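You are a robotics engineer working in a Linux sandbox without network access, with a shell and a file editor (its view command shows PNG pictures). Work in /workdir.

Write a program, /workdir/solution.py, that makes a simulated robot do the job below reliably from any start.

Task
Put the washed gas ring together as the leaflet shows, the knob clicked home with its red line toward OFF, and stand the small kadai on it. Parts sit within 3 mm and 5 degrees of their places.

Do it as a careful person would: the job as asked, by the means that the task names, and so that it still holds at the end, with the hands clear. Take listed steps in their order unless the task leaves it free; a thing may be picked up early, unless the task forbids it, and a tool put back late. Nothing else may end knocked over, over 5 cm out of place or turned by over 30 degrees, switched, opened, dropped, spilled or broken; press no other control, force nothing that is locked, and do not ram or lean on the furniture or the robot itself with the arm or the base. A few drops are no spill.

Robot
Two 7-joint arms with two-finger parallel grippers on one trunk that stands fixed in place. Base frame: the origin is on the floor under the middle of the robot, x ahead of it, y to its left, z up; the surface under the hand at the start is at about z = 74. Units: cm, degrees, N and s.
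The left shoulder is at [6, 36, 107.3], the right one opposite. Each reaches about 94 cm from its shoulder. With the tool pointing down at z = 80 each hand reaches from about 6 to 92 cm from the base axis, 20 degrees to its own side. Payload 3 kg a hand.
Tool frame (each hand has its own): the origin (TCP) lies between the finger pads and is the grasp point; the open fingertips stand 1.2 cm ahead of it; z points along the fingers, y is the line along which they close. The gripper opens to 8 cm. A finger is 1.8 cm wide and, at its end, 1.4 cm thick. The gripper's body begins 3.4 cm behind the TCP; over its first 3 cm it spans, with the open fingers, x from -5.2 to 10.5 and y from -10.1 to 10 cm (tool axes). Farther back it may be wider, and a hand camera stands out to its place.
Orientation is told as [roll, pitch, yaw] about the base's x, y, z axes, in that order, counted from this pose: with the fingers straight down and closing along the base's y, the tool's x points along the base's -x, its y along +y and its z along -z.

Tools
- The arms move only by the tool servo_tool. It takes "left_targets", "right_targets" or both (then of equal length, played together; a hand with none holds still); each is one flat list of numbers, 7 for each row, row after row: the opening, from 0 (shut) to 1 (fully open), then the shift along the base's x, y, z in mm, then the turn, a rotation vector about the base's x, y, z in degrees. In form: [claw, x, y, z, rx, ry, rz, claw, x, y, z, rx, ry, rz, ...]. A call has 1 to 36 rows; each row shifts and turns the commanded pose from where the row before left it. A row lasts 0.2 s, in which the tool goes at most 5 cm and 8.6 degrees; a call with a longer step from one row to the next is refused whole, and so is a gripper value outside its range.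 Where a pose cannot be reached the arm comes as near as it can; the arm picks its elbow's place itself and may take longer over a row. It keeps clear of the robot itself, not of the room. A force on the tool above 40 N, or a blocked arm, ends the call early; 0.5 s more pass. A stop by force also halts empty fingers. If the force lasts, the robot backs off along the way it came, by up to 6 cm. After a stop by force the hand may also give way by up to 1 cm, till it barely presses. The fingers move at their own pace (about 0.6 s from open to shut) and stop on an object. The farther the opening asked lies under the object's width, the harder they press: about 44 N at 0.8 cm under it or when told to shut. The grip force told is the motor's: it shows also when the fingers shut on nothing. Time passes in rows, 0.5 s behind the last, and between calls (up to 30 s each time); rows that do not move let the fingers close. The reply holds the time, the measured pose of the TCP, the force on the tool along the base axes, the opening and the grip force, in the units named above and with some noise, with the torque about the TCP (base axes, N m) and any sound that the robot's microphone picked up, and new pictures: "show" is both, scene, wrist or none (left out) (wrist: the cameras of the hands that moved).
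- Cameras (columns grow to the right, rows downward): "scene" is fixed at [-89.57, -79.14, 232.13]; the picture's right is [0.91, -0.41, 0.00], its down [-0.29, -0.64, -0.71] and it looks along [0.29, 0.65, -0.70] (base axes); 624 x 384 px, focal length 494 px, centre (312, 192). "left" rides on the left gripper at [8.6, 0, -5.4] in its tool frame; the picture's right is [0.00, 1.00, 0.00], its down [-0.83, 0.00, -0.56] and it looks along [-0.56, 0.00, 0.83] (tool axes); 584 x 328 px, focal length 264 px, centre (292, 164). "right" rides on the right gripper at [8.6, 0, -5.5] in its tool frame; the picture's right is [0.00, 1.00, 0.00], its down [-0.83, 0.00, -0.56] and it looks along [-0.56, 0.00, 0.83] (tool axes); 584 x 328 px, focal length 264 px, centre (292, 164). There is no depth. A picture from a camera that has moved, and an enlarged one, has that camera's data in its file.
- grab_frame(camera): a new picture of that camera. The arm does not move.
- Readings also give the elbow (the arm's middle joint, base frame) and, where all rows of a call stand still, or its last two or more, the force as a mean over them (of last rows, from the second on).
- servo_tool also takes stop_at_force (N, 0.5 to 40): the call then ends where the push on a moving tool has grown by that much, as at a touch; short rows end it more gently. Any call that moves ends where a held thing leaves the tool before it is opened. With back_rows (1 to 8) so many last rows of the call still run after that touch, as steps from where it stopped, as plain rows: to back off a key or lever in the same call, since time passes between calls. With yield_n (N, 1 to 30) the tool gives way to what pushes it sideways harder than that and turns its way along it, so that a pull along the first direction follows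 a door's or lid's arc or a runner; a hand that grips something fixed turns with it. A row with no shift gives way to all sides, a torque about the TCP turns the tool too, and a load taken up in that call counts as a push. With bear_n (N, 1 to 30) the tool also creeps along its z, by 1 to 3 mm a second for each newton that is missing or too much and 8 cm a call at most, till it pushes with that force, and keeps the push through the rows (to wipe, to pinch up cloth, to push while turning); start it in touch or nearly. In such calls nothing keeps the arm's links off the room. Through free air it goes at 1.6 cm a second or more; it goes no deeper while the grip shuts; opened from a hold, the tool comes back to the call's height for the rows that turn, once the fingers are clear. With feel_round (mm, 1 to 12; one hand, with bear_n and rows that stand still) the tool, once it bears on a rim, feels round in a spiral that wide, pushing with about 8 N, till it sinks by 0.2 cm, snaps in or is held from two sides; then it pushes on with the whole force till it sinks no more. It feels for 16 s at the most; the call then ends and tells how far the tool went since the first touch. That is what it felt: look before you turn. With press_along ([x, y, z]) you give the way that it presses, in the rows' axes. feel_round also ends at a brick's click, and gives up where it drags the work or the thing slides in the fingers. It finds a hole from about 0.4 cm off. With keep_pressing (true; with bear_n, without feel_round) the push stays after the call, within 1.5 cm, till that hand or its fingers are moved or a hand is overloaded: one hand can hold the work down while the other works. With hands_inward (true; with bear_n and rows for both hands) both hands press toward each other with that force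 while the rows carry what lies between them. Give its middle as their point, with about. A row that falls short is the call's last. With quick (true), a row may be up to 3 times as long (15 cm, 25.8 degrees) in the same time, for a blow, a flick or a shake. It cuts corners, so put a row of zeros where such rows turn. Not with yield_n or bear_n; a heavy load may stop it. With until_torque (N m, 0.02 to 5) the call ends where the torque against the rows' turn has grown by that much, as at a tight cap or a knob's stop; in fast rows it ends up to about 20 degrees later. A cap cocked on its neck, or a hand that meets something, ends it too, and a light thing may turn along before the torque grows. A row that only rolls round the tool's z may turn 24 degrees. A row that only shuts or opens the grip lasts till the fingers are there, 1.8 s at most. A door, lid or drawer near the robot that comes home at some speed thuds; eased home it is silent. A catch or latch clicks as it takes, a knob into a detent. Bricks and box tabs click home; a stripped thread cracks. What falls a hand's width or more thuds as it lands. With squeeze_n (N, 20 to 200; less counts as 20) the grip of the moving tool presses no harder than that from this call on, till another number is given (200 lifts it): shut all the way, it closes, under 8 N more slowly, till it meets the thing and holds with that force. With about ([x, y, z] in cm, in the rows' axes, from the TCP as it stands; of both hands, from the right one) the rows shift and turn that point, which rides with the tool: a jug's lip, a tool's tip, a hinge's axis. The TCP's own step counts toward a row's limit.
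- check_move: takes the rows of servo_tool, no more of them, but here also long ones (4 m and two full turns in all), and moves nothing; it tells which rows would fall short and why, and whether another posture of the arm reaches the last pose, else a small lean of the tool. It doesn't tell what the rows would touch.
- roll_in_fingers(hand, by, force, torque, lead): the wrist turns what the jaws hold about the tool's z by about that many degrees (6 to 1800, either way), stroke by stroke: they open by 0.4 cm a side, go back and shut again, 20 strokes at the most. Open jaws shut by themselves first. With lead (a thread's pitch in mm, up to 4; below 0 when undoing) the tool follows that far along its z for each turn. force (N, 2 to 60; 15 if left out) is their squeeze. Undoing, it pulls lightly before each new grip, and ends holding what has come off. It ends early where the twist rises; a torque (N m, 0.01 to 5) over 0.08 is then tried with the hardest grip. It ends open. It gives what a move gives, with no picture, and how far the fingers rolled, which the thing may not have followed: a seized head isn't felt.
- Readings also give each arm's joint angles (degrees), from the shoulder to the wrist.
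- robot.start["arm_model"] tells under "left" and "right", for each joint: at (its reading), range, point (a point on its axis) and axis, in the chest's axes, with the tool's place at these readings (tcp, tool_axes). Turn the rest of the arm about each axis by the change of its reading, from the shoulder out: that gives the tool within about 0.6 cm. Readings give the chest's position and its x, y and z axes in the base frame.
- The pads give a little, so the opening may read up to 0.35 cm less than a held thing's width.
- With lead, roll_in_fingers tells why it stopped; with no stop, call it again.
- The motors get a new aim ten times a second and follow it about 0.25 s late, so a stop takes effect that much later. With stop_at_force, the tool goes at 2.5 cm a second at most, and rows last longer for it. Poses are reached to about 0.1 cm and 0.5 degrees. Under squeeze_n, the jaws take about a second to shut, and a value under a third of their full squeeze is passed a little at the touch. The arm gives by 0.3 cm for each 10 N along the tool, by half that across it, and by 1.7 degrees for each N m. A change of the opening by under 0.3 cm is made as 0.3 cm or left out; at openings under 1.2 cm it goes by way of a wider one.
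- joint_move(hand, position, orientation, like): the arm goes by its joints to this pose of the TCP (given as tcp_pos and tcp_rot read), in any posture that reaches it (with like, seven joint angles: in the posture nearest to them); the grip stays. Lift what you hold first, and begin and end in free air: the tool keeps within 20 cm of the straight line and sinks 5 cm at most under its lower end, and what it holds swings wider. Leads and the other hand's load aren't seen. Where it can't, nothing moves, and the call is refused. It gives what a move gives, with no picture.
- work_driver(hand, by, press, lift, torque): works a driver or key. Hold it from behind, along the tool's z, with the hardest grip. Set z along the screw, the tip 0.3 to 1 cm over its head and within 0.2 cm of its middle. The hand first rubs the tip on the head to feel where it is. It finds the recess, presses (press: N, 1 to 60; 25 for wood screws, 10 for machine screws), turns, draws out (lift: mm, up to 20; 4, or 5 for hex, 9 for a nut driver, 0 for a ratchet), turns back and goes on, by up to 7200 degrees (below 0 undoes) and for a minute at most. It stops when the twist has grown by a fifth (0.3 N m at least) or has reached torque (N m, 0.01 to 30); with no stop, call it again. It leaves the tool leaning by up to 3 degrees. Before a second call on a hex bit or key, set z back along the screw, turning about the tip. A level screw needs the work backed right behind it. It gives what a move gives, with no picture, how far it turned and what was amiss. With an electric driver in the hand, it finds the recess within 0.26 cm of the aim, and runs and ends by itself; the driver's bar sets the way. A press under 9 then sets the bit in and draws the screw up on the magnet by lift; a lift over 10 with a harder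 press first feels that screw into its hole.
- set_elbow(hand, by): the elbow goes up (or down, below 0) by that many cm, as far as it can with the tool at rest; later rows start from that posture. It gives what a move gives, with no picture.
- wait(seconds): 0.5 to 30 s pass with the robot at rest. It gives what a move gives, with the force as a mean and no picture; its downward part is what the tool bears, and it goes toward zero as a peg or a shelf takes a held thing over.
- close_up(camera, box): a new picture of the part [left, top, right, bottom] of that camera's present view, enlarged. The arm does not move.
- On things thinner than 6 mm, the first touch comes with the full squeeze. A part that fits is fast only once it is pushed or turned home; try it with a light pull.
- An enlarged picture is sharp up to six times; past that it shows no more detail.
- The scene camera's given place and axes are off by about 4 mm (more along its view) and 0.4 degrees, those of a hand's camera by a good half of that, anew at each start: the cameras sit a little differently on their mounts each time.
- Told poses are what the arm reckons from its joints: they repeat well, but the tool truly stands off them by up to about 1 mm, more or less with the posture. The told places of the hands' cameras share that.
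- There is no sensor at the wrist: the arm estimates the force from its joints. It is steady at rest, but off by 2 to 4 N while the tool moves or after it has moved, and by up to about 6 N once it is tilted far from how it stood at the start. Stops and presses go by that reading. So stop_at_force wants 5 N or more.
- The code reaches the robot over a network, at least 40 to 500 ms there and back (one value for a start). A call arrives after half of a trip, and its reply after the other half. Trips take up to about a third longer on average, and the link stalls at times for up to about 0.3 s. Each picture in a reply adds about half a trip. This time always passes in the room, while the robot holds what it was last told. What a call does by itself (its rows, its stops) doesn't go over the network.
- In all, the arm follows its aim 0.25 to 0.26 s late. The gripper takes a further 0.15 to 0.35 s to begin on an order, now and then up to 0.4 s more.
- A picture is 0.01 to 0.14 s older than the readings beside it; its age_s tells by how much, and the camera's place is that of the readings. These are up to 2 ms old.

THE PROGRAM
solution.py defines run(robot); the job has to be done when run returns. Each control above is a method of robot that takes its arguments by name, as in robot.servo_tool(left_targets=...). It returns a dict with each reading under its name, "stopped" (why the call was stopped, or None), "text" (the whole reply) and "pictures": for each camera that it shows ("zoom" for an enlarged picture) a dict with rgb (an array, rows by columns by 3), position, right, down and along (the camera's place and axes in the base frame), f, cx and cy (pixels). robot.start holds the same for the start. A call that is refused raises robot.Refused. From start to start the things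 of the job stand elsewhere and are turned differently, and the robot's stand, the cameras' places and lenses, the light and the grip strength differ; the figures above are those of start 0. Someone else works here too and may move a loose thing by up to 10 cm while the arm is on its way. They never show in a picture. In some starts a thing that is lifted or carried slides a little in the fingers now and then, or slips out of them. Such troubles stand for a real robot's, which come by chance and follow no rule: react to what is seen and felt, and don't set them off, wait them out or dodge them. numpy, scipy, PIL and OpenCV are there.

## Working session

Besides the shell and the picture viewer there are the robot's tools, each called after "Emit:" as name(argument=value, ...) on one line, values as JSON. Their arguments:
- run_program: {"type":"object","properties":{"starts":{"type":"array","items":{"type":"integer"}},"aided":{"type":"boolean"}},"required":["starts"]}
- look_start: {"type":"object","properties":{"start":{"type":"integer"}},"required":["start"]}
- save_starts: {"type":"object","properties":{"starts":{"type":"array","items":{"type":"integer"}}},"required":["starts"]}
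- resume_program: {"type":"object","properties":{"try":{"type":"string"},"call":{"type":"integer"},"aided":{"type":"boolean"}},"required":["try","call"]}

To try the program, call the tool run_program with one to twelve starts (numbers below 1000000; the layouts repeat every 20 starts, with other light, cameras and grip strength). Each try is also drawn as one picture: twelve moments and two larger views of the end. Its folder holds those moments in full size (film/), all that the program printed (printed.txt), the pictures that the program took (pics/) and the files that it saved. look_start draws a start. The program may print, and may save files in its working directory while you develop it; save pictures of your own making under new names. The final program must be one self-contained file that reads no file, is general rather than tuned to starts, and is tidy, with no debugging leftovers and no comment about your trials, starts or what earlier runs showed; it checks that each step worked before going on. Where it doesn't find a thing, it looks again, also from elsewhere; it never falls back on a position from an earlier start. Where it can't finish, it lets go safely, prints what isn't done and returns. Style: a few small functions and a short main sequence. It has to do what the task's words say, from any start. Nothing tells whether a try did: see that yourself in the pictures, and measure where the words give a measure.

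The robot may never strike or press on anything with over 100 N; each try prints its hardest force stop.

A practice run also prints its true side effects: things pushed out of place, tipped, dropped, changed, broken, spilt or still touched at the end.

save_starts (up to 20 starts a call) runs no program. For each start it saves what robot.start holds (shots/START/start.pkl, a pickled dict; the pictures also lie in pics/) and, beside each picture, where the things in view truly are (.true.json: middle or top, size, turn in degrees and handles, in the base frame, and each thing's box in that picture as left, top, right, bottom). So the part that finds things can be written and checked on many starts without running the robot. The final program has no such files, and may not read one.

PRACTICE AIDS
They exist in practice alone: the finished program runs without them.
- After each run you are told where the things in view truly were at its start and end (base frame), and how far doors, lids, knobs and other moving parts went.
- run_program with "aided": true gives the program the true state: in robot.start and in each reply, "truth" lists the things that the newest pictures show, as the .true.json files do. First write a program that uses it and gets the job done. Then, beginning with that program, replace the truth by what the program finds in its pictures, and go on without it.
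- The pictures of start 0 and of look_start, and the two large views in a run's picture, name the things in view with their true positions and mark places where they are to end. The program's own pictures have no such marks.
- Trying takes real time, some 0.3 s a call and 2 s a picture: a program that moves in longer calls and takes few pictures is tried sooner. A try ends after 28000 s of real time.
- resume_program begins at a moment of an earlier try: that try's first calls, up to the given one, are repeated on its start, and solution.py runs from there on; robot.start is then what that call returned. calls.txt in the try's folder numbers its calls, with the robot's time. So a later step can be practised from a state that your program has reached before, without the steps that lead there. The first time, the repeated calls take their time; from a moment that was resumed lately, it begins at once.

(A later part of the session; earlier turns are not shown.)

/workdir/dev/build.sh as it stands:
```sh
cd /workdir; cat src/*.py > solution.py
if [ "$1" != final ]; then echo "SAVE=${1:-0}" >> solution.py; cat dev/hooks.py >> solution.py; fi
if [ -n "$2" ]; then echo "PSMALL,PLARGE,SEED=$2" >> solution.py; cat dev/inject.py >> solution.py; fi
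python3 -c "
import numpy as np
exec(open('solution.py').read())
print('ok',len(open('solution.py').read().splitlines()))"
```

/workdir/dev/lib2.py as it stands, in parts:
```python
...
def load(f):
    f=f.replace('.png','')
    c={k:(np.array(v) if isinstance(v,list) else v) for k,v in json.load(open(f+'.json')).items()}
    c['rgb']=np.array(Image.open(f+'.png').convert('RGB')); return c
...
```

View /workdir/dev/m3.png

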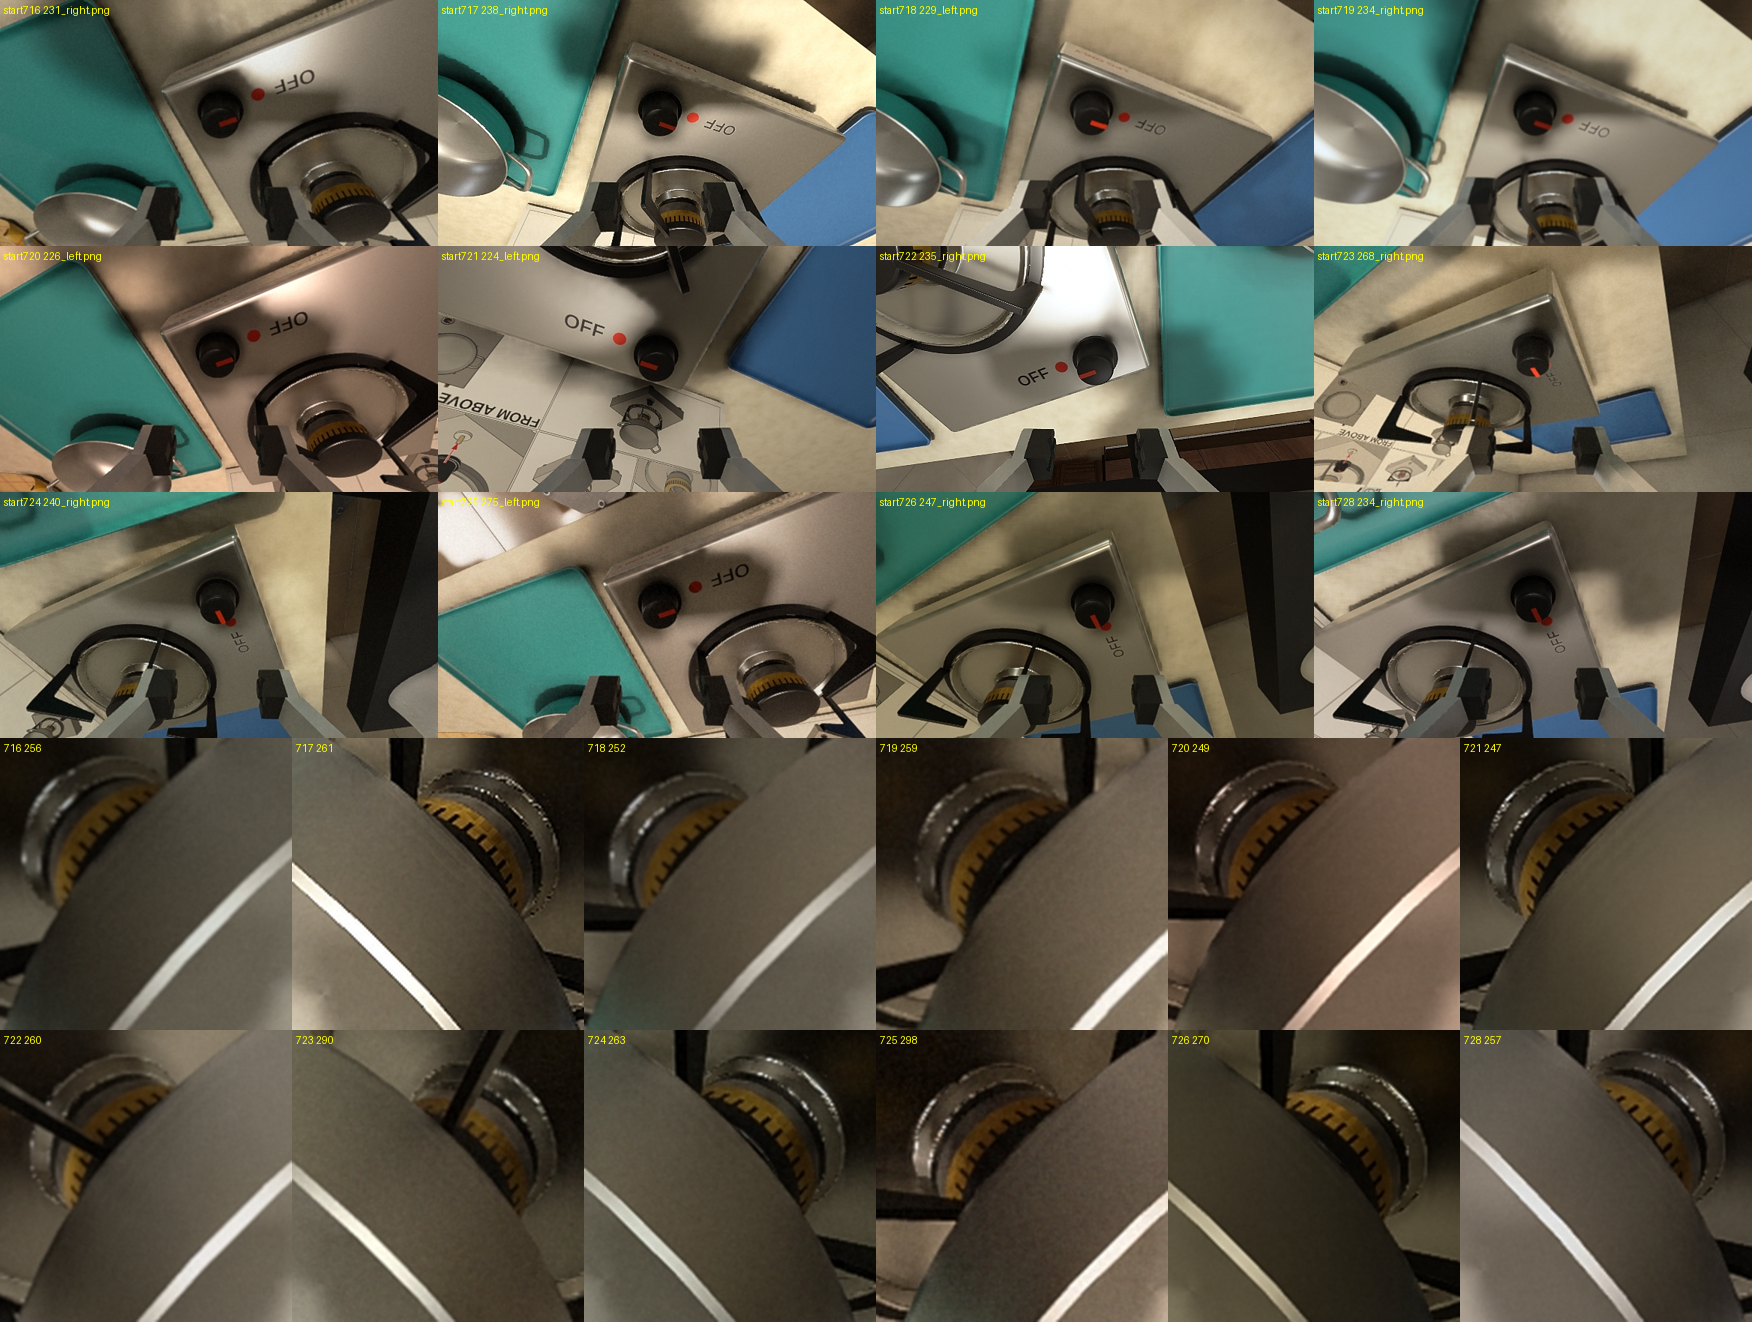

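Emit:
run_program(starts=[727,729,730,731,732,733,734,735,90204,90308,90414,90500])

```text
start 727: the program ran to its end; ended at 581 s after 435 calls; force stops 0; side effects: none; picture: runs/047_start727/film.png
truly, at the start (base frame, cm): single gas ring middle [66.5, 8.0, 78.2], turned -101.0 degrees; round drip tray middle [54.3, 47.4, 75.0], turned -90.0 degrees; grey burner base middle [56.5, -13.2, 75.5], turned -90.0 degrees; brass flame ring middle [49.5, -19.2, 75.0], turned -90.0 degrees; black burner top middle [56.5, -25.2, 75.1], turned -90.0 degrees; four prong pot rest middle [71.0, 38.6, 77.4], turned -90.0 degrees; small aluminium kadai middle [70.0, -22.0, 77.5], turned -90.0 degrees; black gas ring knob middle [60.4, -38.8, 75.2], turned 173.0 degrees; teal drying tray middle [62.0, -22.0, 74.6], turned -90.0 degrees; gas ring leaflet middle [93.0, 8.0, 87.3], turned -90.0 degrees; blue drying tray middle [63.4, 42.2, 74.6], turned -90.0 degrees; yellow napkin middle [81.1, -50.9, 74.6], its own corners [[73.7, -50.8, 74.1], [63.4, -60.4, 74.2], [82.1, -44.7, 74.2], [100.5, -44.3, 74.9]], 54% lying open
truly, at the end (base frame, cm): single gas ring middle [66.5, 8.0, 78.2], turned -101.0 degrees; round drip tray middle [69.2, 7.4, 80.6], turned -102.0 degrees; grey burner base middle [69.3, 7.5, 82.3], turned -71.0 degrees; brass flame ring middle [69.2, 7.4, 83.5], turned -101.0 degrees; black burner top middle [69.2, 7.5, 84.2], turned -68.0 degrees; four prong pot rest middle [69.2, 7.4, 83.0], turned -101.0 degrees; small aluminium kadai middle [69.3, 7.4, 89.1], turned -103.0 degrees; black gas ring knob middle [55.4, 2.5, 81.5], turned -101.0 degrees

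start 729: the program ran to its end; ended at 339 s after 225 calls; force stops 0; side effects: none; picture: runs/047_start729/film.png
truly, at the start (base frame, cm): single gas ring middle [57.3, 18.4, 78.2], turned -176.0 degrees; round drip tray middle [42.9, 58.6, 75.0], turned -97.0 degrees; grey burner base middle [46.5, -3.2, 75.5], turned -90.0 degrees; brass flame ring middle [38.5, -7.9, 75.0], turned -170.0 degrees; black burner top middle [46.5, -15.2, 75.1], turned -90.0 degrees; four prong pot rest middle [58.5, 47.8, 77.4], turned -97.0 degrees; small aluminium kadai middle [60.0, -12.0, 77.5], turned -90.0 degrees; black gas ring knob middle [37.0, -20.6, 75.6], turned -50.0 degrees; gas ring leaflet middle [81.2, 9.3, 87.3], turned -90.0 degrees; yellow napkin middle [71.1, -41.0, 74.6], its own corners [[63.6, -40.8, 74.1], [53.4, -50.4, 74.2], [72.1, -34.8, 74.2], [90.5, -34.3, 74.9]], 54% lying open; teal drying tray middle [52.0, -12.0, 74.6], turned -90.0 degrees; blue drying tray middle [51.4, 52.3, 74.6], turned -97.0 degrees
truly, at the end (base frame, cm): single gas ring middle [57.3, 18.4, 78.2], turned -176.0 degrees; round drip tray middle [57.4, 15.6, 80.6], turned -92.0 degrees; four prong pot rest middle [57.5, 15.7, 83.0], turned -86.0 degrees; small aluminium kadai middle [57.5, 15.6, 89.1], turned 4.0 degrees; black gas ring knob middle [49.2, 27.7, 81.5], turned -177.0 degrees; blue drying tray middle [51.4, 52.3, 74.6], turned -97.0 degrees

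start 730: the program ran to its end; ended at 327 s after 223 calls; force stops 0; side effects: none; picture: runs/047_start730/film.png
truly, at the start (base frame, cm): single gas ring middle [54.0, 22.9, 78.2], turned -84.0 degrees; round drip tray middle [46.7, 60.5, 75.0], turned -93.0 degrees; grey burner base middle [51.9, 2.9, 75.5], turned -90.0 degrees; brass flame ring middle [44.9, -3.1, 75.0], turned -90.0 degrees; black burner top middle [51.9, -9.1, 75.1], turned -90.0 degrees; four prong pot rest middle [63.0, 50.9, 77.4], turned -93.0 degrees; small aluminium kadai middle [65.4, -5.9, 77.5], turned -90.0 degrees; black gas ring knob middle [43.7, -16.5, 75.6], turned -4.0 degrees; teal drying tray middle [57.4, -5.9, 74.6], turned -90.0 degrees; blue drying tray middle [55.6, 54.8, 74.6], turned -93.0 degrees
truly, at the end (base frame, cm): single gas ring middle [53.9, 22.9, 78.2], turned -84.0 degrees; round drip tray middle [56.7, 23.2, 80.6], turned -81.0 degrees; four prong pot rest middle [56.8, 23.2, 83.0], turned -84.0 degrees; small aluminium kadai middle [56.7, 23.1, 89.1], turned -83.0 degrees; black gas ring knob middle [45.0, 14.4, 81.5], turned -84.0 degrees; blue drying tray middle [55.6, 54.8, 74.6], turned -93.0 degrees

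start 731: the program ran to its end; ended at 339 s after 229 calls; force stops 0; side effects: none; picture: runs/047_start731/film.png
truly, at the start (base frame, cm): single gas ring middle [45.5, 13.2, 78.2], turned 101.0 degrees; round drip tray middle [38.0, 49.9, 75.0], turned -93.0 degrees; grey burner base middle [42.5, -9.0, 75.5], turned -95.0 degrees; brass flame ring middle [35.0, -14.4, 75.0], turned -95.0 degrees; black burner top middle [41.5, -21.0, 75.1], turned -95.0 degrees; four prong pot rest middle [54.4, 40.3, 77.4], turned -93.0 degrees; small aluminium kadai middle [55.2, -18.9, 77.5], turned -95.0 degrees; black gas ring knob middle [34.6, -28.3, 75.6], turned 110.0 degrees; gas ring leaflet middle [78.0, 13.0, 87.3], turned -90.0 degrees; teal drying tray middle [47.2, -18.2, 74.6], turned -95.0 degrees; blue drying tray middle [47.0, 44.3, 74.6], turned -93.0 degrees; yellow napkin middle [66.1, -45.9, 74.6], its own corners [[58.7, -45.8, 74.1], [48.4, -55.4, 74.2], [67.1, -39.7, 74.2], [85.5, -39.3, 74.9]], 54% lying open
truly, at the end (base frame, cm): single gas ring middle [45.5, 13.2, 78.2], turned 101.0 degrees; round drip tray middle [42.7, 12.8, 80.6], turned -112.0 degrees; four prong pot rest middle [42.7, 12.7, 83.0], turned -80.0 degrees; small aluminium kadai middle [42.7, 12.8, 89.1], turned -79.0 degrees; blue drying tray middle [47.0, 44.3, 74.6], turned -93.0 degrees

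start 732: the program ran to its end; ended at 400 s after 284 calls; force stops 0; side effects: none; picture: runs/047_start732/film.png
truly, at the start (base frame, cm): single gas ring middle [55.8, 23.3, 78.2], turned -80.0 degrees; round drip tray middle [42.5, 59.8, 75.0], turned -92.0 degrees; grey burner base middle [47.9, 1.0, 75.5], turned -94.0 degrees; brass flame ring middle [40.5, -4.5, 75.0], turned -94.0 degrees; black burner top middle [47.1, -11.0, 75.1], turned -94.0 degrees; four prong pot rest middle [59.0, 50.3, 77.4], turned -92.0 degrees; small aluminium kadai middle [60.8, -8.7, 77.5], turned -94.0 degrees; teal drying tray middle [52.8, -8.1, 74.6], turned -94.0 degrees; yellow napkin middle [71.1, -36.0, 74.6], its own corners [[63.6, -35.8, 74.1], [53.4, -45.4, 74.2], [72.1, -29.8, 74.2], [90.5, -29.3, 74.9]], 54% lying open; blue drying tray middle [51.5, 54.2, 74.6], turned -92.0 degrees; gas ring leaflet middle [83.0, 23.0, 87.3], turned -90.0 degrees
truly, at the end (base frame, cm): single gas ring middle [55.8, 23.3, 78.2], turned -80.0 degrees; round drip tray middle [58.5, 23.8, 80.6], turned -82.0 degrees; four prong pot rest middle [58.5, 23.9, 83.0], turned -80.0 degrees; small aluminium kadai middle [58.5, 23.7, 89.1], turned -80.0 degrees; black gas ring knob middle [47.5, 14.2, 81.5], turned -80.0 degrees; blue drying tray middle [51.5, 54.2, 74.6], turned -92.0 degrees

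start 733: the program ran to its end; ended at 340 s after 256 calls; force stops 0; side effects: none; picture: runs/047_start733/film.png
truly, at the start (base frame, cm): single gas ring middle [56.1, 27.8, 78.2], turned -85.0 degrees; round drip tray middle [41.8, 62.4, 75.0], turned -86.0 degrees; grey burner base middle [47.1, 6.5, 75.5], turned -91.0 degrees; brass flame ring middle [40.0, 0.6, 75.0], turned -91.0 degrees; black burner top middle [46.9, -5.5, 75.1], turned -91.0 degrees; four prong pot rest middle [59.2, 54.9, 77.4], turned -86.0 degrees; small aluminium kadai middle [60.4, -2.6, 77.5], turned -91.0 degrees; black gas ring knob middle [37.9, -13.4, 75.6], turned 179.0 degrees; gas ring leaflet middle [82.9, 31.3, 87.3], turned -88.0 degrees; teal drying tray middle [52.4, -2.4, 74.6], turned -91.0 degrees; yellow napkin middle [71.1, -31.0, 74.6], its own corners [[63.6, -30.8, 74.1], [53.4, -40.4, 74.2], [72.1, -24.8, 74.2], [90.5, -24.3, 74.9]], 54% lying open; blue drying tray middle [51.4, 57.9, 74.6], turned -86.0 degrees
truly, at the end (base frame, cm): single gas ring middle [56.1, 27.8, 78.2], turned -85.0 degrees; round drip tray middle [58.8, 28.0, 80.6], turned -82.0 degrees; four prong pot rest middle [58.8, 28.1, 83.0], turned -85.0 degrees; small aluminium kadai middle [58.8, 28.0, 89.1], turned -84.0 degrees; black gas ring knob middle [47.0, 19.5, 81.5], turned -86.0 degrees; blue drying tray middle [51.4, 57.9, 74.6], turned -86.0 degrees
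the burner top has been moved

start 734: the program ran to its end; ended at 359 s after 231 calls; force stops 0; side effects: none; picture: runs/047_start734/film.png
truly, at the start (base frame, cm): single gas ring middle [43.6, 8.5, 78.2], turned -88.0 degrees; round drip tray middle [37.4, 43.6, 75.0], turned -90.0 degrees; grey burner base middle [42.0, -11.9, 75.5], turned -88.0 degrees; brass flame ring middle [35.3, -18.2, 75.0], turned -88.0 degrees; black burner top middle [42.5, -23.9, 75.1], turned -88.0 degrees; four prong pot rest middle [54.2, 34.9, 77.4], turned -90.0 degrees; small aluminium kadai middle [55.9, -20.2, 77.5], turned -88.0 degrees; black gas ring knob middle [37.1, -39.3, 75.2], turned 36.0 degrees; gas ring leaflet middle [77.9, 13.0, 87.3], turned -90.0 degrees; teal drying tray middle [47.9, -20.5, 74.6], turned -88.0 degrees; blue drying tray middle [46.6, 38.4, 74.6], turned -90.0 degrees; yellow napkin middle [66.1, -51.0, 74.6], its own corners [[58.6, -50.8, 74.1], [48.4, -60.4, 74.2], [67.1, -44.8, 74.2], [85.5, -44.3, 74.9]], 54% lying open
truly, at the end (base frame, cm): single gas ring middle [43.6, 8.5, 78.2], turned -88.0 degrees; round drip tray middle [46.3, 8.6, 80.6], turned -90.0 degrees; grey burner base middle [46.5, 8.6, 82.3], turned -85.0 degrees; brass flame ring middle [46.5, 8.6, 83.5], turned -87.0 degrees; black burner top middle [46.4, 8.5, 84.2], turned -84.0 degrees; four prong pot rest middle [46.4, 8.5, 83.0], turned -88.0 degrees; small aluminium kadai middle [46.5, 8.6, 89.1], turned -88.0 degrees; black gas ring knob middle [34.1, 0.6, 81.5], turned -88.0 degrees; blue drying tray middle [46.6, 38.4, 74.6], turned -90.0 degrees

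start 735: the program ran to its end; ended at 380 s after 232 calls; force stops 0; side effects: none; picture: runs/047_start735/film.png
truly, at the start (base frame, cm): single gas ring middle [60.1, 24.1, 78.2], turned -91.0 degrees; round drip tray middle [53.8, 62.5, 75.0], turned -91.0 degrees; grey burner base middle [52.3, 3.8, 75.5], turned -144.0 degrees; brass flame ring middle [49.5, -4.2, 75.0], turned -90.0 degrees; black burner top middle [56.5, -10.2, 75.1], turned -90.0 degrees; four prong pot rest middle [70.3, 53.3, 77.4], turned -91.0 degrees; small aluminium kadai middle [70.0, -7.0, 77.5], turned -90.0 degrees; black gas ring knob middle [54.8, -24.4, 75.2], turned -60.0 degrees; teal drying tray middle [62.0, -7.0, 74.6], turned -90.0 degrees; yellow napkin middle [81.1, -35.9, 74.6], its own corners [[73.7, -35.8, 74.1], [63.4, -45.4, 74.2], [82.1, -29.7, 74.2], [100.5, -29.3, 74.9]], 54% lying open
truly, at the end (base frame, cm): single gas ring middle [60.1, 24.1, 78.2], turned -91.0 degrees; round drip tray middle [62.8, 24.0, 80.6], turned -94.0 degrees; grey burner base middle [62.8, 24.1, 82.3], turned -145.0 degrees; brass flame ring middle [62.8, 24.0, 83.5], turned -89.0 degrees; four prong pot rest middle [62.9, 24.1, 83.0], turned -91.0 degrees; small aluminium kadai middle [62.9, 24.1, 89.1], turned -90.0 degrees; black gas ring knob middle [50.2, 16.8, 81.5], turned -91.0 degrees

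start 90204: the program ran to its end; ended at 329 s after 230 calls; force stops 0; side effects: none; picture: runs/047_start90204/film.png
truly, at the start (base frame, cm): single gas ring middle [46.1, 12.5, 78.2], turned -82.0 degrees; round drip tray middle [38.7, 48.8, 75.0], turned -92.0 degrees; grey burner base middle [42.1, -12.9, 75.5], turned 88.0 degrees; black burner top middle [41.5, -20.2, 75.1], turned -90.0 degrees; four prong pot rest middle [55.1, 39.3, 77.4], turned -92.0 degrees; small aluminium kadai middle [55.0, -17.0, 77.5], turned -90.0 degrees; black gas ring knob middle [33.1, -34.5, 75.2], turned 98.0 degrees; gas ring leaflet middle [78.3, 11.8, 87.3], turned -89.0 degrees; teal drying tray middle [47.0, -17.0, 74.6], turned -90.0 degrees; yellow napkin middle [66.1, -45.9, 74.6], its own corners [[58.7, -45.8, 74.1], [48.4, -55.4, 74.2], [67.1, -39.7, 74.2], [85.5, -39.3, 74.9]], 54% lying open; blue drying tray middle [47.6, 43.2, 74.6], turned -92.0 degrees
truly, at the end (base frame, cm): single gas ring middle [46.1, 12.5, 78.2], turned -82.0 degrees; round drip tray middle [48.9, 12.8, 80.6], turned -86.0 degrees; grey burner base middle [48.9, 12.9, 82.3], turned 92.0 degrees; brass flame ring middle [48.8, 12.9, 83.5], turned -76.0 degrees; black burner top middle [48.8, 12.9, 84.2], turned -81.0 degrees; four prong pot rest middle [48.8, 13.0, 83.0], turned -83.0 degrees; small aluminium kadai middle [48.9, 12.8, 89.1], turned -82.0 degrees; blue drying tray middle [47.6, 43.2, 74.6], turned -92.0 degrees

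start 90308: the program ran to its end; ended at 314 s after 233 calls; force stops 0; side effects: none; picture: runs/047_start90308/film.png
truly, at the start (base frame, cm): single gas ring middle [50.8, 14.0, 78.2], turned -83.0 degrees; round drip tray middle [35.9, 49.4, 75.0], turned -88.0 degrees; grey burner base middle [41.9, -7.2, 75.5], turned -87.0 degrees; brass flame ring middle [34.5, -12.2, 75.0], turned -97.0 degrees; black burner top middle [42.5, -19.2, 75.1], turned -87.0 degrees; four prong pot rest middle [53.1, 41.3, 77.4], turned -88.0 degrees; small aluminium kadai middle [55.8, -15.4, 77.5], turned -87.0 degrees; black gas ring knob middle [32.2, -34.3, 75.2], turned -89.0 degrees; gas ring leaflet middle [78.0, 13.0, 87.3], turned -90.0 degrees; yellow napkin middle [66.1, -45.9, 74.6], its own corners [[58.7, -45.8, 74.1], [48.4, -55.4, 74.2], [67.1, -39.7, 74.2], [85.5, -39.3, 74.9]], 54% lying open; teal drying tray middle [47.8, -15.8, 74.6], turned -87.0 degrees; blue drying tray middle [45.3, 44.6, 74.6], turned -88.0 degrees
truly, at the end (base frame, cm): single gas ring middle [50.8, 14.0, 78.2], turned -83.0 degrees; round drip tray middle [53.5, 14.3, 80.6], turned -79.0 degrees; grey burner base middle [53.5, 14.3, 82.3], turned -81.0 degrees; brass flame ring middle [53.4, 14.3, 83.5], turned -91.0 degrees; black burner top middle [53.4, 14.3, 84.2], turned -79.0 degrees; four prong pot rest middle [53.5, 14.3, 83.0], turned -83.0 degrees; small aluminium kadai middle [53.6, 14.3, 89.1], turned -83.0 degrees; black gas ring knob middle [41.9, 5.4, 81.5], turned -84.0 degrees; blue drying tray middle [45.3, 44.6, 74.6], turned -88.0 degrees

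start 90414: the program ran to its end; ended at 323 s after 240 calls; force stops 0; side effects: none; picture: runs/047_start90414/film.png
truly, at the start (base frame, cm): single gas ring middle [43.6, 8.5, 78.2], turned -88.0 degrees; round drip tray middle [37.4, 43.6, 75.0], turned -90.0 degrees; grey burner base middle [42.0, -11.9, 75.5], turned -88.0 degrees; brass flame ring middle [35.3, -18.2, 75.0], turned -88.0 degrees; black burner top middle [42.5, -23.9, 75.1], turned -88.0 degrees; four prong pot rest middle [54.2, 34.9, 77.4], turned -90.0 degrees; small aluminium kadai middle [55.9, -20.2, 77.5], turned -88.0 degrees; black gas ring knob middle [37.1, -39.3, 75.2], turned 36.0 degrees; gas ring leaflet middle [77.9, 13.0, 87.3], turned -90.0 degrees; teal drying tray middle [47.9, -20.5, 74.6], turned -88.0 degrees; blue drying tray middle [46.6, 38.4, 74.6], turned -90.0 degrees; yellow napkin middle [66.1, -51.0, 74.6], its own corners [[58.6, -50.8, 74.1], [48.4, -60.4, 74.2], [67.1, -44.8, 74.2], [85.5, -44.3, 74.9]], 54% lying open
truly, at the end (base frame, cm): single gas ring middle [43.6, 8.5, 78.2], turned -88.0 degrees; round drip tray middle [46.4, 8.6, 80.6], turned -86.0 degrees; grey burner base middle [46.5, 8.6, 82.3], turned -95.0 degrees; brass flame ring middle [46.5, 8.6, 83.5], turned -85.0 degrees; black burner top middle [46.5, 8.7, 84.2], turned -88.0 degrees; four prong pot rest middle [46.5, 8.5, 83.0], turned -88.0 degrees; small aluminium kadai middle [46.5, 8.7, 89.1], turned -89.0 degrees; black gas ring knob middle [34.1, 0.6, 81.5], turned -89.0 degrees; blue drying tray middle [46.6, 38.5, 74.6], turned -90.0 degrees

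start 90500: the program ran to its end; ended at 281 s after 229 calls; force stops 0; side effects: none; picture: runs/047_start90500/film.png
truly, at the start (base frame, cm): single gas ring middle [50.4, 29.3, 78.2], turned -90.0 degrees; round drip tray middle [37.3, 65.9, 75.0], turned -90.0 degrees; grey burner base middle [41.3, 7.5, 75.5], turned -90.0 degrees; brass flame ring middle [34.3, 1.5, 75.0], turned -90.0 degrees; black burner top middle [41.4, -4.5, 75.1], turned -90.0 degrees; four prong pot rest middle [54.1, 57.2, 77.4], turned -90.0 degrees; small aluminium kadai middle [54.9, -1.3, 77.5], turned -90.0 degrees; teal drying tray middle [46.9, -1.3, 74.6], turned -90.0 degrees; gas ring leaflet middle [77.7, 32.4, 87.3], turned -94.0 degrees; blue drying tray middle [46.5, 60.8, 74.6], turned -90.0 degrees
truly, at the end (base frame, cm): single gas ring middle [50.4, 29.3, 78.2], turned -90.0 degrees; round drip tray middle [53.2, 29.2, 80.6], turned -89.0 degrees; brass flame ring middle [53.1, 29.2, 83.5], turned -92.0 degrees; four prong pot rest middle [53.1, 29.4, 83.0], turned -90.0 degrees; small aluminium kadai middle [53.2, 29.3, 89.1], turned -90.0 degrees; black gas ring knob middle [40.5, 21.8, 81.5], turned -90.0 degrees; blue drying tray middle [46.5, 60.8, 74.6], turned -90.0 degrees
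```

```bash
cd /workdir && cat > dev/seq.py <<'EOF'
import sys,glob,json
for d in sys.argv[1:]:
    js=[j for j in sorted(glob.glob('runs/'+d+'/pics/*.json')) if 'zoom' not in j and 'scene' not in j]
    print(d,len(js),' '.join('%s%s:%.0f'%(j.split('/')[-1][:3],j.split('/')[-1][4],json.load(open(j))['position'][2]) for j in js[4:]))
EOF
python3 dev/seq.py 047_start727 047_start732
```

```text
047_start727 89 013l:89 017l:85 023l:84 029l:92 034l:90 043l:95 050l:90 053l:85 059l:83 065l:96 070l:92 079l:96 086l:89 089l:85 095l:83 101l:98 106l:93 115l:98 124r:90 127r:85 133r:83 139r:99 143r:94 152r:99 159l:93 162l:88 168l:87 173l:99 178l:94 187l:99 195r:89 201r:89 204r:85 210r:83 215r:96 221r:91 240r:96 244r:97 248r:86 253r:85 258r:100 263r:98 271r:109 276r:109 279r:98 284r:97 289r:100 293r:98 301r:109 305r:109 309r:98 314r:96 318r:100 323r:98 331r:109 335r:109 339r:98 344r:97 348r:100 352r:98 361r:109 365r:109 368r:98 374r:97 378r:100 382r:98 390r:109 394r:109 398r:98 403r:96 407r:100 411r:98 420r:109 424r:109 427r:98 432r:97 436r:100 440r:98 449r:109 453r:109 456r:98 461r:97 466r:100 470r:98 478r:109
047_start732 59 014l:90 017l:85 023l:84 030l:92 034l:91 044l:95 050l:90 054l:85 060l:83 066l:96 071l:92 081l:96 087l:89 090l:85 097l:83 103l:98 107l:93 116l:98 123l:90 127l:90 131l:85 137l:84 142l:99 147l:94 156l:99 161l:99 164l:94 170l:93 174l:99 178l:94 187l:99 192l:93 195l:89 201l:87 206l:99 210l:94 219l:99 225l:90 228l:86 233l:84 239l:96 244l:92 260l:96 265l:97 268l:87 273l:85 279l:100 283l:98 292l:109 296l:109 299l:98 305l:97 309l:100 313l:98 322l:109
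```

```bash
cd /workdir && sh dev/build.sh 1
```

```text
ok 1292
```

Emit:
run_program(starts=[727,732,107], aided=true)

```text
start 727: the program ran to its end; ended at 642 s after 491 calls; force stops 0; side effects: none; picture: runs/048_start727/film.png
truly, at the start (base frame, cm): single gas ring middle [66.5, 8.0, 78.2], turned -101.0 degrees; round drip tray middle [54.3, 47.4, 75.0], turned -90.0 degrees; grey burner base middle [56.5, -13.2, 75.5], turned -90.0 degrees; brass flame ring middle [49.5, -19.2, 75.0], turned -90.0 degrees; black burner top middle [56.5, -25.2, 75.1], turned -90.0 degrees; four prong pot rest middle [71.0, 38.6, 77.4], turned -90.0 degrees; small aluminium kadai middle [70.0, -22.0, 77.5], turned -90.0 degrees; black gas ring knob middle [60.4, -38.8, 75.2], turned 173.0 degrees; teal drying tray middle [62.0, -22.0, 74.6], turned -90.0 degrees; gas ring leaflet middle [93.0, 8.0, 87.3], turned -90.0 degrees; blue drying tray middle [63.4, 42.2, 74.6], turned -90.0 degrees; yellow napkin middle [81.1, -50.9, 74.6], its own corners [[73.7, -50.8, 74.1], [63.4, -60.4, 74.2], [82.1, -44.7, 74.2], [100.5, -44.3, 74.9]], 54% lying open
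truly, at the end (base frame, cm): single gas ring middle [66.5, 8.0, 78.2], turned -101.0 degrees; round drip tray middle [69.2, 7.4, 80.6], turned -100.0 degrees; grey burner base middle [69.2, 7.5, 82.3], turned -67.0 degrees; brass flame ring middle [69.3, 7.5, 83.5], turned -103.0 degrees; black burner top middle [69.2, 7.5, 84.2], turned -69.0 degrees; four prong pot rest middle [69.3, 7.6, 83.0], turned -102.0 degrees; small aluminium kadai middle [69.2, 7.3, 89.1], turned -101.0 degrees; black gas ring knob middle [55.4, 2.5, 81.5], turned -100.0 degrees
9.20 | -0.1 -0.0 -11.7]  err [0.08 0.12 0.  ] yaw -0.7 truetilt 0
 631.4 #486    open 2.8 w 2.79 F [1.2 1.  1.8]
 635.2 #490    see r o113 kadai score 0.61 vis 0.76 [68.98 7.20 86.00 | -0.0 0.0 -10.8]  err [-0.22 -0.1  -0.  ] yaw 0.2 truetilt 0
 635.2 #490 NOT SEATED kadai [-0.18 -0.26 0.02 | -0.0 0.0 0.6] TRUE [-0.01 -0.18  0.  ] yaw 0 tilt 0
Not done: kadai
 642.1 #491 END cpu 61

start 732: the program ran to its end; ended at 353 s after 252 calls; force stops 0; side effects: none; picture: runs/048_start732/film.png
truly, at the start (base frame, cm): single gas ring middle [55.8, 23.3, 78.2], turned -80.0 degrees; round drip tray middle [42.5, 59.8, 75.0], turned -92.0 degrees; grey burner base middle [47.9, 1.0, 75.5], turned -94.0 degrees; brass flame ring middle [40.5, -4.5, 75.0], turned -94.0 degrees; black burner top middle [47.1, -11.0, 75.1], turned -94.0 degrees; four prong pot rest middle [59.0, 50.3, 77.4], turned -92.0 degrees; small aluminium kadai middle [60.8, -8.7, 77.5], turned -94.0 degrees; teal drying tray middle [52.8, -8.1, 74.6], turned -94.0 degrees; yellow napkin middle [71.1, -36.0, 74.6], its own corners [[63.6, -35.8, 74.1], [53.4, -45.4, 74.2], [72.1, -29.8, 74.2], [90.5, -29.3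, 74.9]], 54% lying open; blue drying tray middle [51.5, 54.2, 74.6], turned -92.0 degrees; gas ring leaflet middle [83.0, 23.0, 87.3], turned -90.0 degrees
truly, at the end (base frame, cm): single gas ring middle [55.8, 23.3, 78.2], turned -80.0 degrees; round drip tray middle [58.5, 23.7, 80.6], turned -82.0 degrees; four prong pot rest middle [58.5, 23.9, 83.0], turned -80.0 degrees; small aluminium kadai middle [58.5, 23.8, 89.1], turned -77.0 degrees; black gas ring knob middle [47.5, 14.2, 81.5], turned -80.0 degrees; blue drying tray middle [51.5, 54.2, 74.6], turned -92.0 degrees
s 0.23 [58.31 23.86 89.13 | -0.1 0.4 10.5]  err [-0.09  0.06  0.23] yaw -2.5 truetilt 1
 343.6 #247    open 2.8 w 2.77 F [1.2 0.1 2.2]
 347.6 #251    see l o056 kadai score 0.60 vis 0.81 [58.28 23.89 86.02 | 0.0 0.0 12.8]  err [-0.22  0.09  0.02] yaw -0.2 truetilt 0
 347.6 #251 SEATED kadai [-0.18 0.11 0.03 | 0.0 0.0 2.6] TRUE [-0.04  0.01  0.  ] yaw 3 tilt 0
 353.1 #252 END cpu 28

start 107: the program ran to its end; ended at 338 s after 238 calls; force stops 0; side effects: none; picture: runs/048_start107/film.png
truly, at the start (base frame, cm): single gas ring middle [66.5, 8.0, 78.2], turned -101.0 degrees; round drip tray middle [54.3, 47.4, 75.0], turned -90.0 degrees; grey burner base middle [56.5, -13.2, 75.5], turned -90.0 degrees; brass flame ring middle [49.5, -19.2, 75.0], turned -90.0 degrees; black burner top middle [56.5, -25.2, 75.1], turned -90.0 degrees; four prong pot rest middle [71.0, 38.6, 77.4], turned -90.0 degrees; small aluminium kadai middle [70.0, -22.0, 77.5], turned -90.0 degrees; black gas ring knob middle [60.4, -38.8, 75.2], turned 173.0 degrees; teal drying tray middle [62.0, -22.0, 74.6], turned -90.0 degrees; gas ring leaflet middle [93.0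, 8.0, 87.3], turned -90.0 degrees; blue drying tray middle [63.4, 42.2, 74.6], turned -90.0 degrees
truly, at the end (base frame, cm): single gas ring middle [66.5, 8.0, 78.2], turned -101.0 degrees; round drip tray middle [69.2, 7.4, 80.6], turned -103.0 degrees; grey burner base middle [69.3, 7.4, 82.3], turned -98.0 degrees; brass flame ring middle [69.4, 7.4, 83.5], turned -98.0 degrees; black burner top middle [69.4, 7.5, 84.2], turned -71.0 degrees; four prong pot rest middle [69.2, 7.4, 83.0], turned -102.0 degrees; small aluminium kadai middle [69.4, 7.3, 89.1], turned -103.0 degrees; black gas ring knob middle [55.4, 2.5, 81.5], turned -103.0 degrees
23 [69.36 7.45 89.08 | -0.4 -0.1 -11.4]  err [0.06 0.05 0.18] yaw 1.6 truetilt 1
 327.2 #233    open 2.8 w 2.77 F [ 2.1 -0.3  0.2]
 331.1 #237    see r o050 kadai score 0.58 vis 0.80 [69.23 7.43 86.13 | -0.0 0.0 -12.0]  err [-0.17  0.13  0.13] yaw 1.0 truetilt 0
 331.1 #237 SEATED kadai [-0.07 -0.03 0.17 | -0.0 0.0 -0.7] TRUE [ 0.19 -0.14  0.  ] yaw -2 tilt 0
 338.2 #238 END cpu 25
```

```bash
cd /workdir && for d in runs/048_*; do echo == $d; sed -n '/SEATED knob/,$p' $d/printed.txt | grep -E "kadai|stove|held" | cut -c1-170 | head -24; done
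```

```text
== runs/048_start107
 289.4 #209 grip kadai right [62.26 -23.35 77.90 | -19.0 0.0 101.4] seat [69.18 7.51 85.97 | -0.0 -0.0 -11.6] lean 19 z 3.50 clear 2.0
 294.6 #212    see r o044 kadai score 0.57 vis 0.78 [70.00 -21.91 74.49 | 0.0 0.0 0.6]  err [0.   0.09 0.09] yaw 0.6 truetilt 0
 301.4 #215    see r o045 kadai score 0.56 vis 0.47 [70.00 -21.95 74.42 | 0.0 -0.0 0.9]  err [0.   0.05 0.02] yaw 0.9 truetilt 0
 309.6 #220    see r o046 kadai score 0.69 vis 0.24 [69.94 -21.86 76.35 | 0.3 0.2 0.1]  err [-0.06  0.14  0.05] yaw 0.1 truetilt 0
 309.6 #220    held [0.26 -6.24 -5.86 | -2.8 18.6 -100.0] was [-0.00 -6.27 -5.86 | -3.8 18.6 -101.9] w 0.29
 316.9 #225    see r o047 kadai score 0.75 vis 0.23 [67.54 11.68 91.73 | 0.3 -0.7 -11.3]  err [0.04 0.08 0.13] yaw 1.7 truetilt 1
 316.9 #226    see r o048 stove score 0.55 vis 0.26 [56.09 5.89 79.97 | -0.0 0.0 -11.5]  err [ 0.01  0.14 -0.03] yaw -0.5 truetilt 0
 319.6 #229    see r o049 kadai score 0.76 vis 0.23 [69.36 7.45 89.08 | -0.4 -0.1 -11.4]  err [0.06 0.05 0.18] yaw 1.6 truetilt 1
 331.1 #237    see r o050 kadai score 0.58 vis 0.80 [69.23 7.43 86.13 | -0.0 0.0 -12.0]  err [-0.17  0.13  0.13] yaw 1.0 truetilt 0
 331.1 #237 SEATED kadai [-0.07 -0.03 0.17 | -0.0 0.0 -0.7] TRUE [ 0.19 -0.14  0.  ] yaw -2 tilt 0
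== runs/048_start727
 278.4 #209 grip kadai right [62.16 -23.32 77.90 | -19.0 -0.0 102.0] seat [69.19 7.55 85.99 | 0.0 0.0 -10.7] lean 19 z 3.50 clear 2.0
 283.4 #212    see r o044 kadai score 0.59 vis 0.76 [69.94 -21.98 74.41 | -0.0 0.0 1.2]  err [-0.06  0.02  0.01] yaw 1.2 truetilt 0
 290.0 #215    see r o045 kadai score 0.65 vis 0.52 [69.98 -21.84 74.37 | 0.0 -0.0 1.0]  err [-0.02  0.16 -0.03] yaw 1.0 truetilt 0
 298.0 #220    see r o046 kadai score 0.71 vis 0.28 [69.96 -21.81 76.34 | -0.5 -0.5 1.1]  err [ 0.06 -0.01 -0.06] yaw 0.1 truetilt 0
 305.2 #225    see r o047 kadai score 0.76 vis 0.27 [67.33 11.49 91.77 | 0.9 -0.2 -10.3]  err [0.03 0.19 0.17] yaw 0.7 truetilt 1
 305.2 #226    see r o048 stove score 0.47 vis 0.24 [56.19 5.76 79.98 | 0.0 0.0 -10.4]  err [ 0.11  0.02 -0.02] yaw 0.6 truetilt 0
 307.7 #229    see r o049 kadai score 0.77 vis 0.27 [69.18 7.42 89.17 | -0.4 0.2 -11.9]  err [-0.02  0.12  0.07] yaw 1.1 truetilt 1
 319.6 #237    see r o050 kadai score 0.61 vis 0.78 [68.97 7.16 86.01 | -0.0 0.0 -13.1]  err [-0.23 -0.04  0.01] yaw -0.1 truetilt 0
 319.6 #237 NOT SEATED kadai [-0.18 -0.30 0.03 | -0.0 0.0 -1.7] TRUE [ 0.01 -0.28  0.  ] yaw -2 tilt 0
 319.6 #238 grip kadai right [61.13 7.42 89.51 | -19.0 0.0 88.1] seat [69.20 7.42 85.98 | 0.0 0.0 -11.4] lean 19 z 3.50 clear 2.0
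 322.8 #241    see r o051 kadai score 0.60 vis 0.78 [68.94 7.19 85.99 | -0.0 0.0 -13.1]  err [-0.26 -0.01 -0.01] yaw -0.1 truetilt 0
 330.3 #245    see r o052 kadai score 0.64 vis 0.52 [69.25 7.39 85.94 | 0.0 -0.0 -9.5]  err [ 0.05  0.19 -0.06] yaw 3.5 truetilt 0
 338.2 #250    see r o053 kadai score 0.76 vis 0.26 [69.22 7.39 88.03 | -0.1 -0.2 -13.3]  err [0.02 0.09 0.03] yaw -0.3 truetilt 0
 338.2 #250    held [0.11 -6.32 -5.70 | -3.3 18.3 -101.1] was [-0.00 -6.27 -5.86 | -3.8 18.6 -101.9] w 0.29
 341.5 #254    see r o054 kadai score 0.77 vis 0.26 [67.47 11.44 91.63 | 0.2 -0.0 -11.4]  err [0.07 0.14 0.03] yaw 0.6 truetilt 0
 341.5 #255    see r o055 stove score 0.46 vis 0.24 [56.11 5.75 79.98 | -0.0 0.0 -10.6]  err [ 0.03  0.   -0.02] yaw 0.4 truetilt 0
 343.9 #258    see r o056 kadai score 0.75 vis 0.26 [69.17 7.45 89.21 | 0.2 -0.0 -11.6]  err [0.07 0.15 0.01] yaw 0.4 truetilt 0
 355.5 #266    see r o057 kadai score 0.62 vis 0.78 [68.89 7.28 86.02 | -0.0 0.0 -12.5]  err [-0.21 -0.12  0.02] yaw -0.5 truetilt 0
 355.5 #266 NOT SEATED kadai [-0.28 -0.20 0.04 | -0.0 0.0 -1.1] TRUE [-0.12 -0.1   0.  ] yaw -1 tilt 0
 355.5 #267 grip kadai right [61.05 7.45 89.52 | -19.0 0.0 88.8] seat [69.20 7.42 85.98 | 0.0 0.0 -11.4] lean 19 z 3.50 clear 2.0
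 358.8 #270    see r o058 kadai score 0.60 vis 0.78 [68.91 7.30 85.99 | 0.0 0.0 -11.4]  err [-0.19 -0.1  -0.01] yaw 0.6 truetilt 0
 365.2 #273    see r o059 kadai score 0.64 vis 0.52 [69.17 7.49 85.98 | 0.0 -0.0 -8.9]  err [ 0.07  0.09 -0.02] yaw 3.1 truetilt 0
 373.3 #278    see r o060 kadai score 0.75 vis 0.27 [69.17 7.51 88.04 | -0.1 -0.2 -11.1]  err [0.07 0.11 0.14] yaw -0.1 truetilt 1
 373.3 #278    held [0.04 -6.33 -5.74 | -3.7 18.2 -101.5] was [-0.00 -6.27 -5.86 | -3.8 18.6 -101.9] w 0.29
== runs/048_start732
 265.9 #195 grip kadai left [53.08 -9.62 77.90 | 19.0 0.0 -83.1] seat [58.45 23.93 85.98 | -0.0 -0.0 10.6] lean 19 z 3.50 clear 2.0
 271.8 #198    see l o043 kadai score 0.62 vis 0.77 [60.74 -8.53 74.59 | 0.0 0.0 -3.9]  err [-0.06  0.17  0.19] yaw 0.1 truetilt 0
 278.6 #201    see l o044 kadai score 0.75 vis 0.47 [60.85 -8.68 74.47 | -0.0 -0.0 -5.0]  err [0.05 0.02 0.07] yaw -1.0 truetilt 0
 286.8 #206    see l o045 kadai score 0.82 vis 0.25 [60.85 -8.62 76.53 | 0.1 -0.6 -4.0]  err [ 0.05 -0.02  0.23] yaw 0.0 truetilt 1
 293.8 #211    see l o046 kadai score 0.76 vis 0.24 [58.22 19.46 91.64 | 0.2 -0.1 10.5]  err [0.02 0.06 0.04] yaw -0.5 truetilt 0
 293.8 #212    see l o047 stove score 0.53 vis 0.39 [46.86 17.56 79.98 | -0.0 0.0 10.7]  err [-0.02  0.1  -0.02] yaw 0.7 truetilt 0
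 296.8 #215    see l o048 kadai score 0.76 vis 0.25 [58.44 23.90 89.14 | -0.1 0.2 10.4]  err [0.04 0.1  0.14] yaw 0.4 truetilt 0
 308.9 #223    see l o049 kadai score 0.59 vis 0.78 [58.18 23.95 86.10 | -0.0 0.0 8.1]  err [-0.32  0.25  0.1 ] yaw -1.9 truetilt 0
 308.9 #223 NOT SEATED kadai [-0.26 0.19 0.11 | -0.0 0.0 -2.2] TRUE [-0.06 -0.08  0.  ] yaw 0 tilt 0
 308.9 #224 grip kadai left [52.34 18.72 89.60 | 19.0 0.0 -48.2] seat [58.48 23.81 85.99 | 0.0 0.0 10.2] lean 19 z 3.50 clear 2.0
 313.3 #227    see l o050 kadai score 0.60 vis 0.80 [58.29 23.86 86.02 | 0.0 0.0 7.9]  err [-0.21  0.16  0.02] yaw -2.1 truetilt 0
 320.2 #230    see l o051 kadai score 0.62 vis 0.49 [58.49 23.78 86.02 | 0.0 -0.0 6.4]  err [-0.01  0.08  0.02] yaw -3.6 truetilt 0
 328.6 #235    see l o052 kadai score 0.71 vis 0.24 [58.59 23.53 88.06 | 0.5 0.2 7.5]  err [-0.01  0.03  0.26] yaw -0.5 truetilt 0
 328.6 #235    held [0.24 6.32 -5.80 | -10.3 15.3 52.5] was [-0.00 6.27 -5.86 | -10.8 15.7 54.8] w 0.29
 332.4 #239    see l o053 kadai score 0.74 vis 0.23 [60.09 19.69 91.75 | -0.2 -0.2 10.3]  err [ 0.09 -0.01  0.15] yaw -2.7 truetilt 0
 332.4 #240    see l o054 stove score 0.58 vis 0.40 [46.87 17.47 79.98 | -0.0 0.0 10.8]  err [-0.01  0.01 -0.02] yaw 0.8 truetilt 0
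 335.3 #243    see l o055 kadai score 0.72 vis 0.23 [58.31 23.86 89.13 | -0.1 0.4 10.5]  err [-0.09  0.06  0.23] yaw -2.5 truetilt 1
 347.6 #251    see l o056 kadai score 0.60 vis 0.81 [58.28 23.89 86.02 | 0.0 0.0 12.8]  err [-0.22  0.09  0.02] yaw -0.2 truetilt 0
 347.6 #251 SEATED kadai [-0.18 0.11 0.03 | 0.0 0.0 2.6] TRUE [-0.04  0.01  0.  ] yaw 3 tilt 0
```

```bash
cd /workdir; ls; ls runs | tail -30; cat dev/build.sh; md5sum final_v46.py; wc -l src/*
```

```text
dev
final_v38.py
final_v46.py
pics
runs
shots
solution.py
src
src_v16
src_v21
src_v24
src_v26
src_v36
start0
043_start8
044_start8
045_start5608
046_start716
046_start717
046_start718
046_start719
046_start720
046_start721
046_start722
046_start723
046_start724
046_start725
046_start726
046_start728
047_start727
047_start729
047_start730
047_start731
047_start732
047_start733
047_start734
047_start735
047_start90204
047_start90308
047_start90414
047_start90500
048_start107
048_start727
048_start732
cd /workdir; cat src/*.py > solution.py
if [ "$1" != final ]; then echo "SAVE=${1:-0}" >> solution.py; cat dev/hooks.py >> solution.py; fi
if [ -n "$2" ]; then echo "PSMALL,PLARGE,SEED=$2" >> solution.py; cat dev/inject.py >> solution.py; fi
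python3 -c "
import numpy as np
exec(open('solution.py').read())
print('ok',len(open('solution.py').read().splitlines()))"
b4fcb1be4f6d8f58613f629ef3c71bba  final_v46.py
  120 src/a_geometry.py
  179 src/b_things.py
  179 src/c_vision.py
  158 src/d_hands.py
  182 src/e_table.py
  109 src/ee_lost.py
  260 src/f_job.py
 1187 total
```

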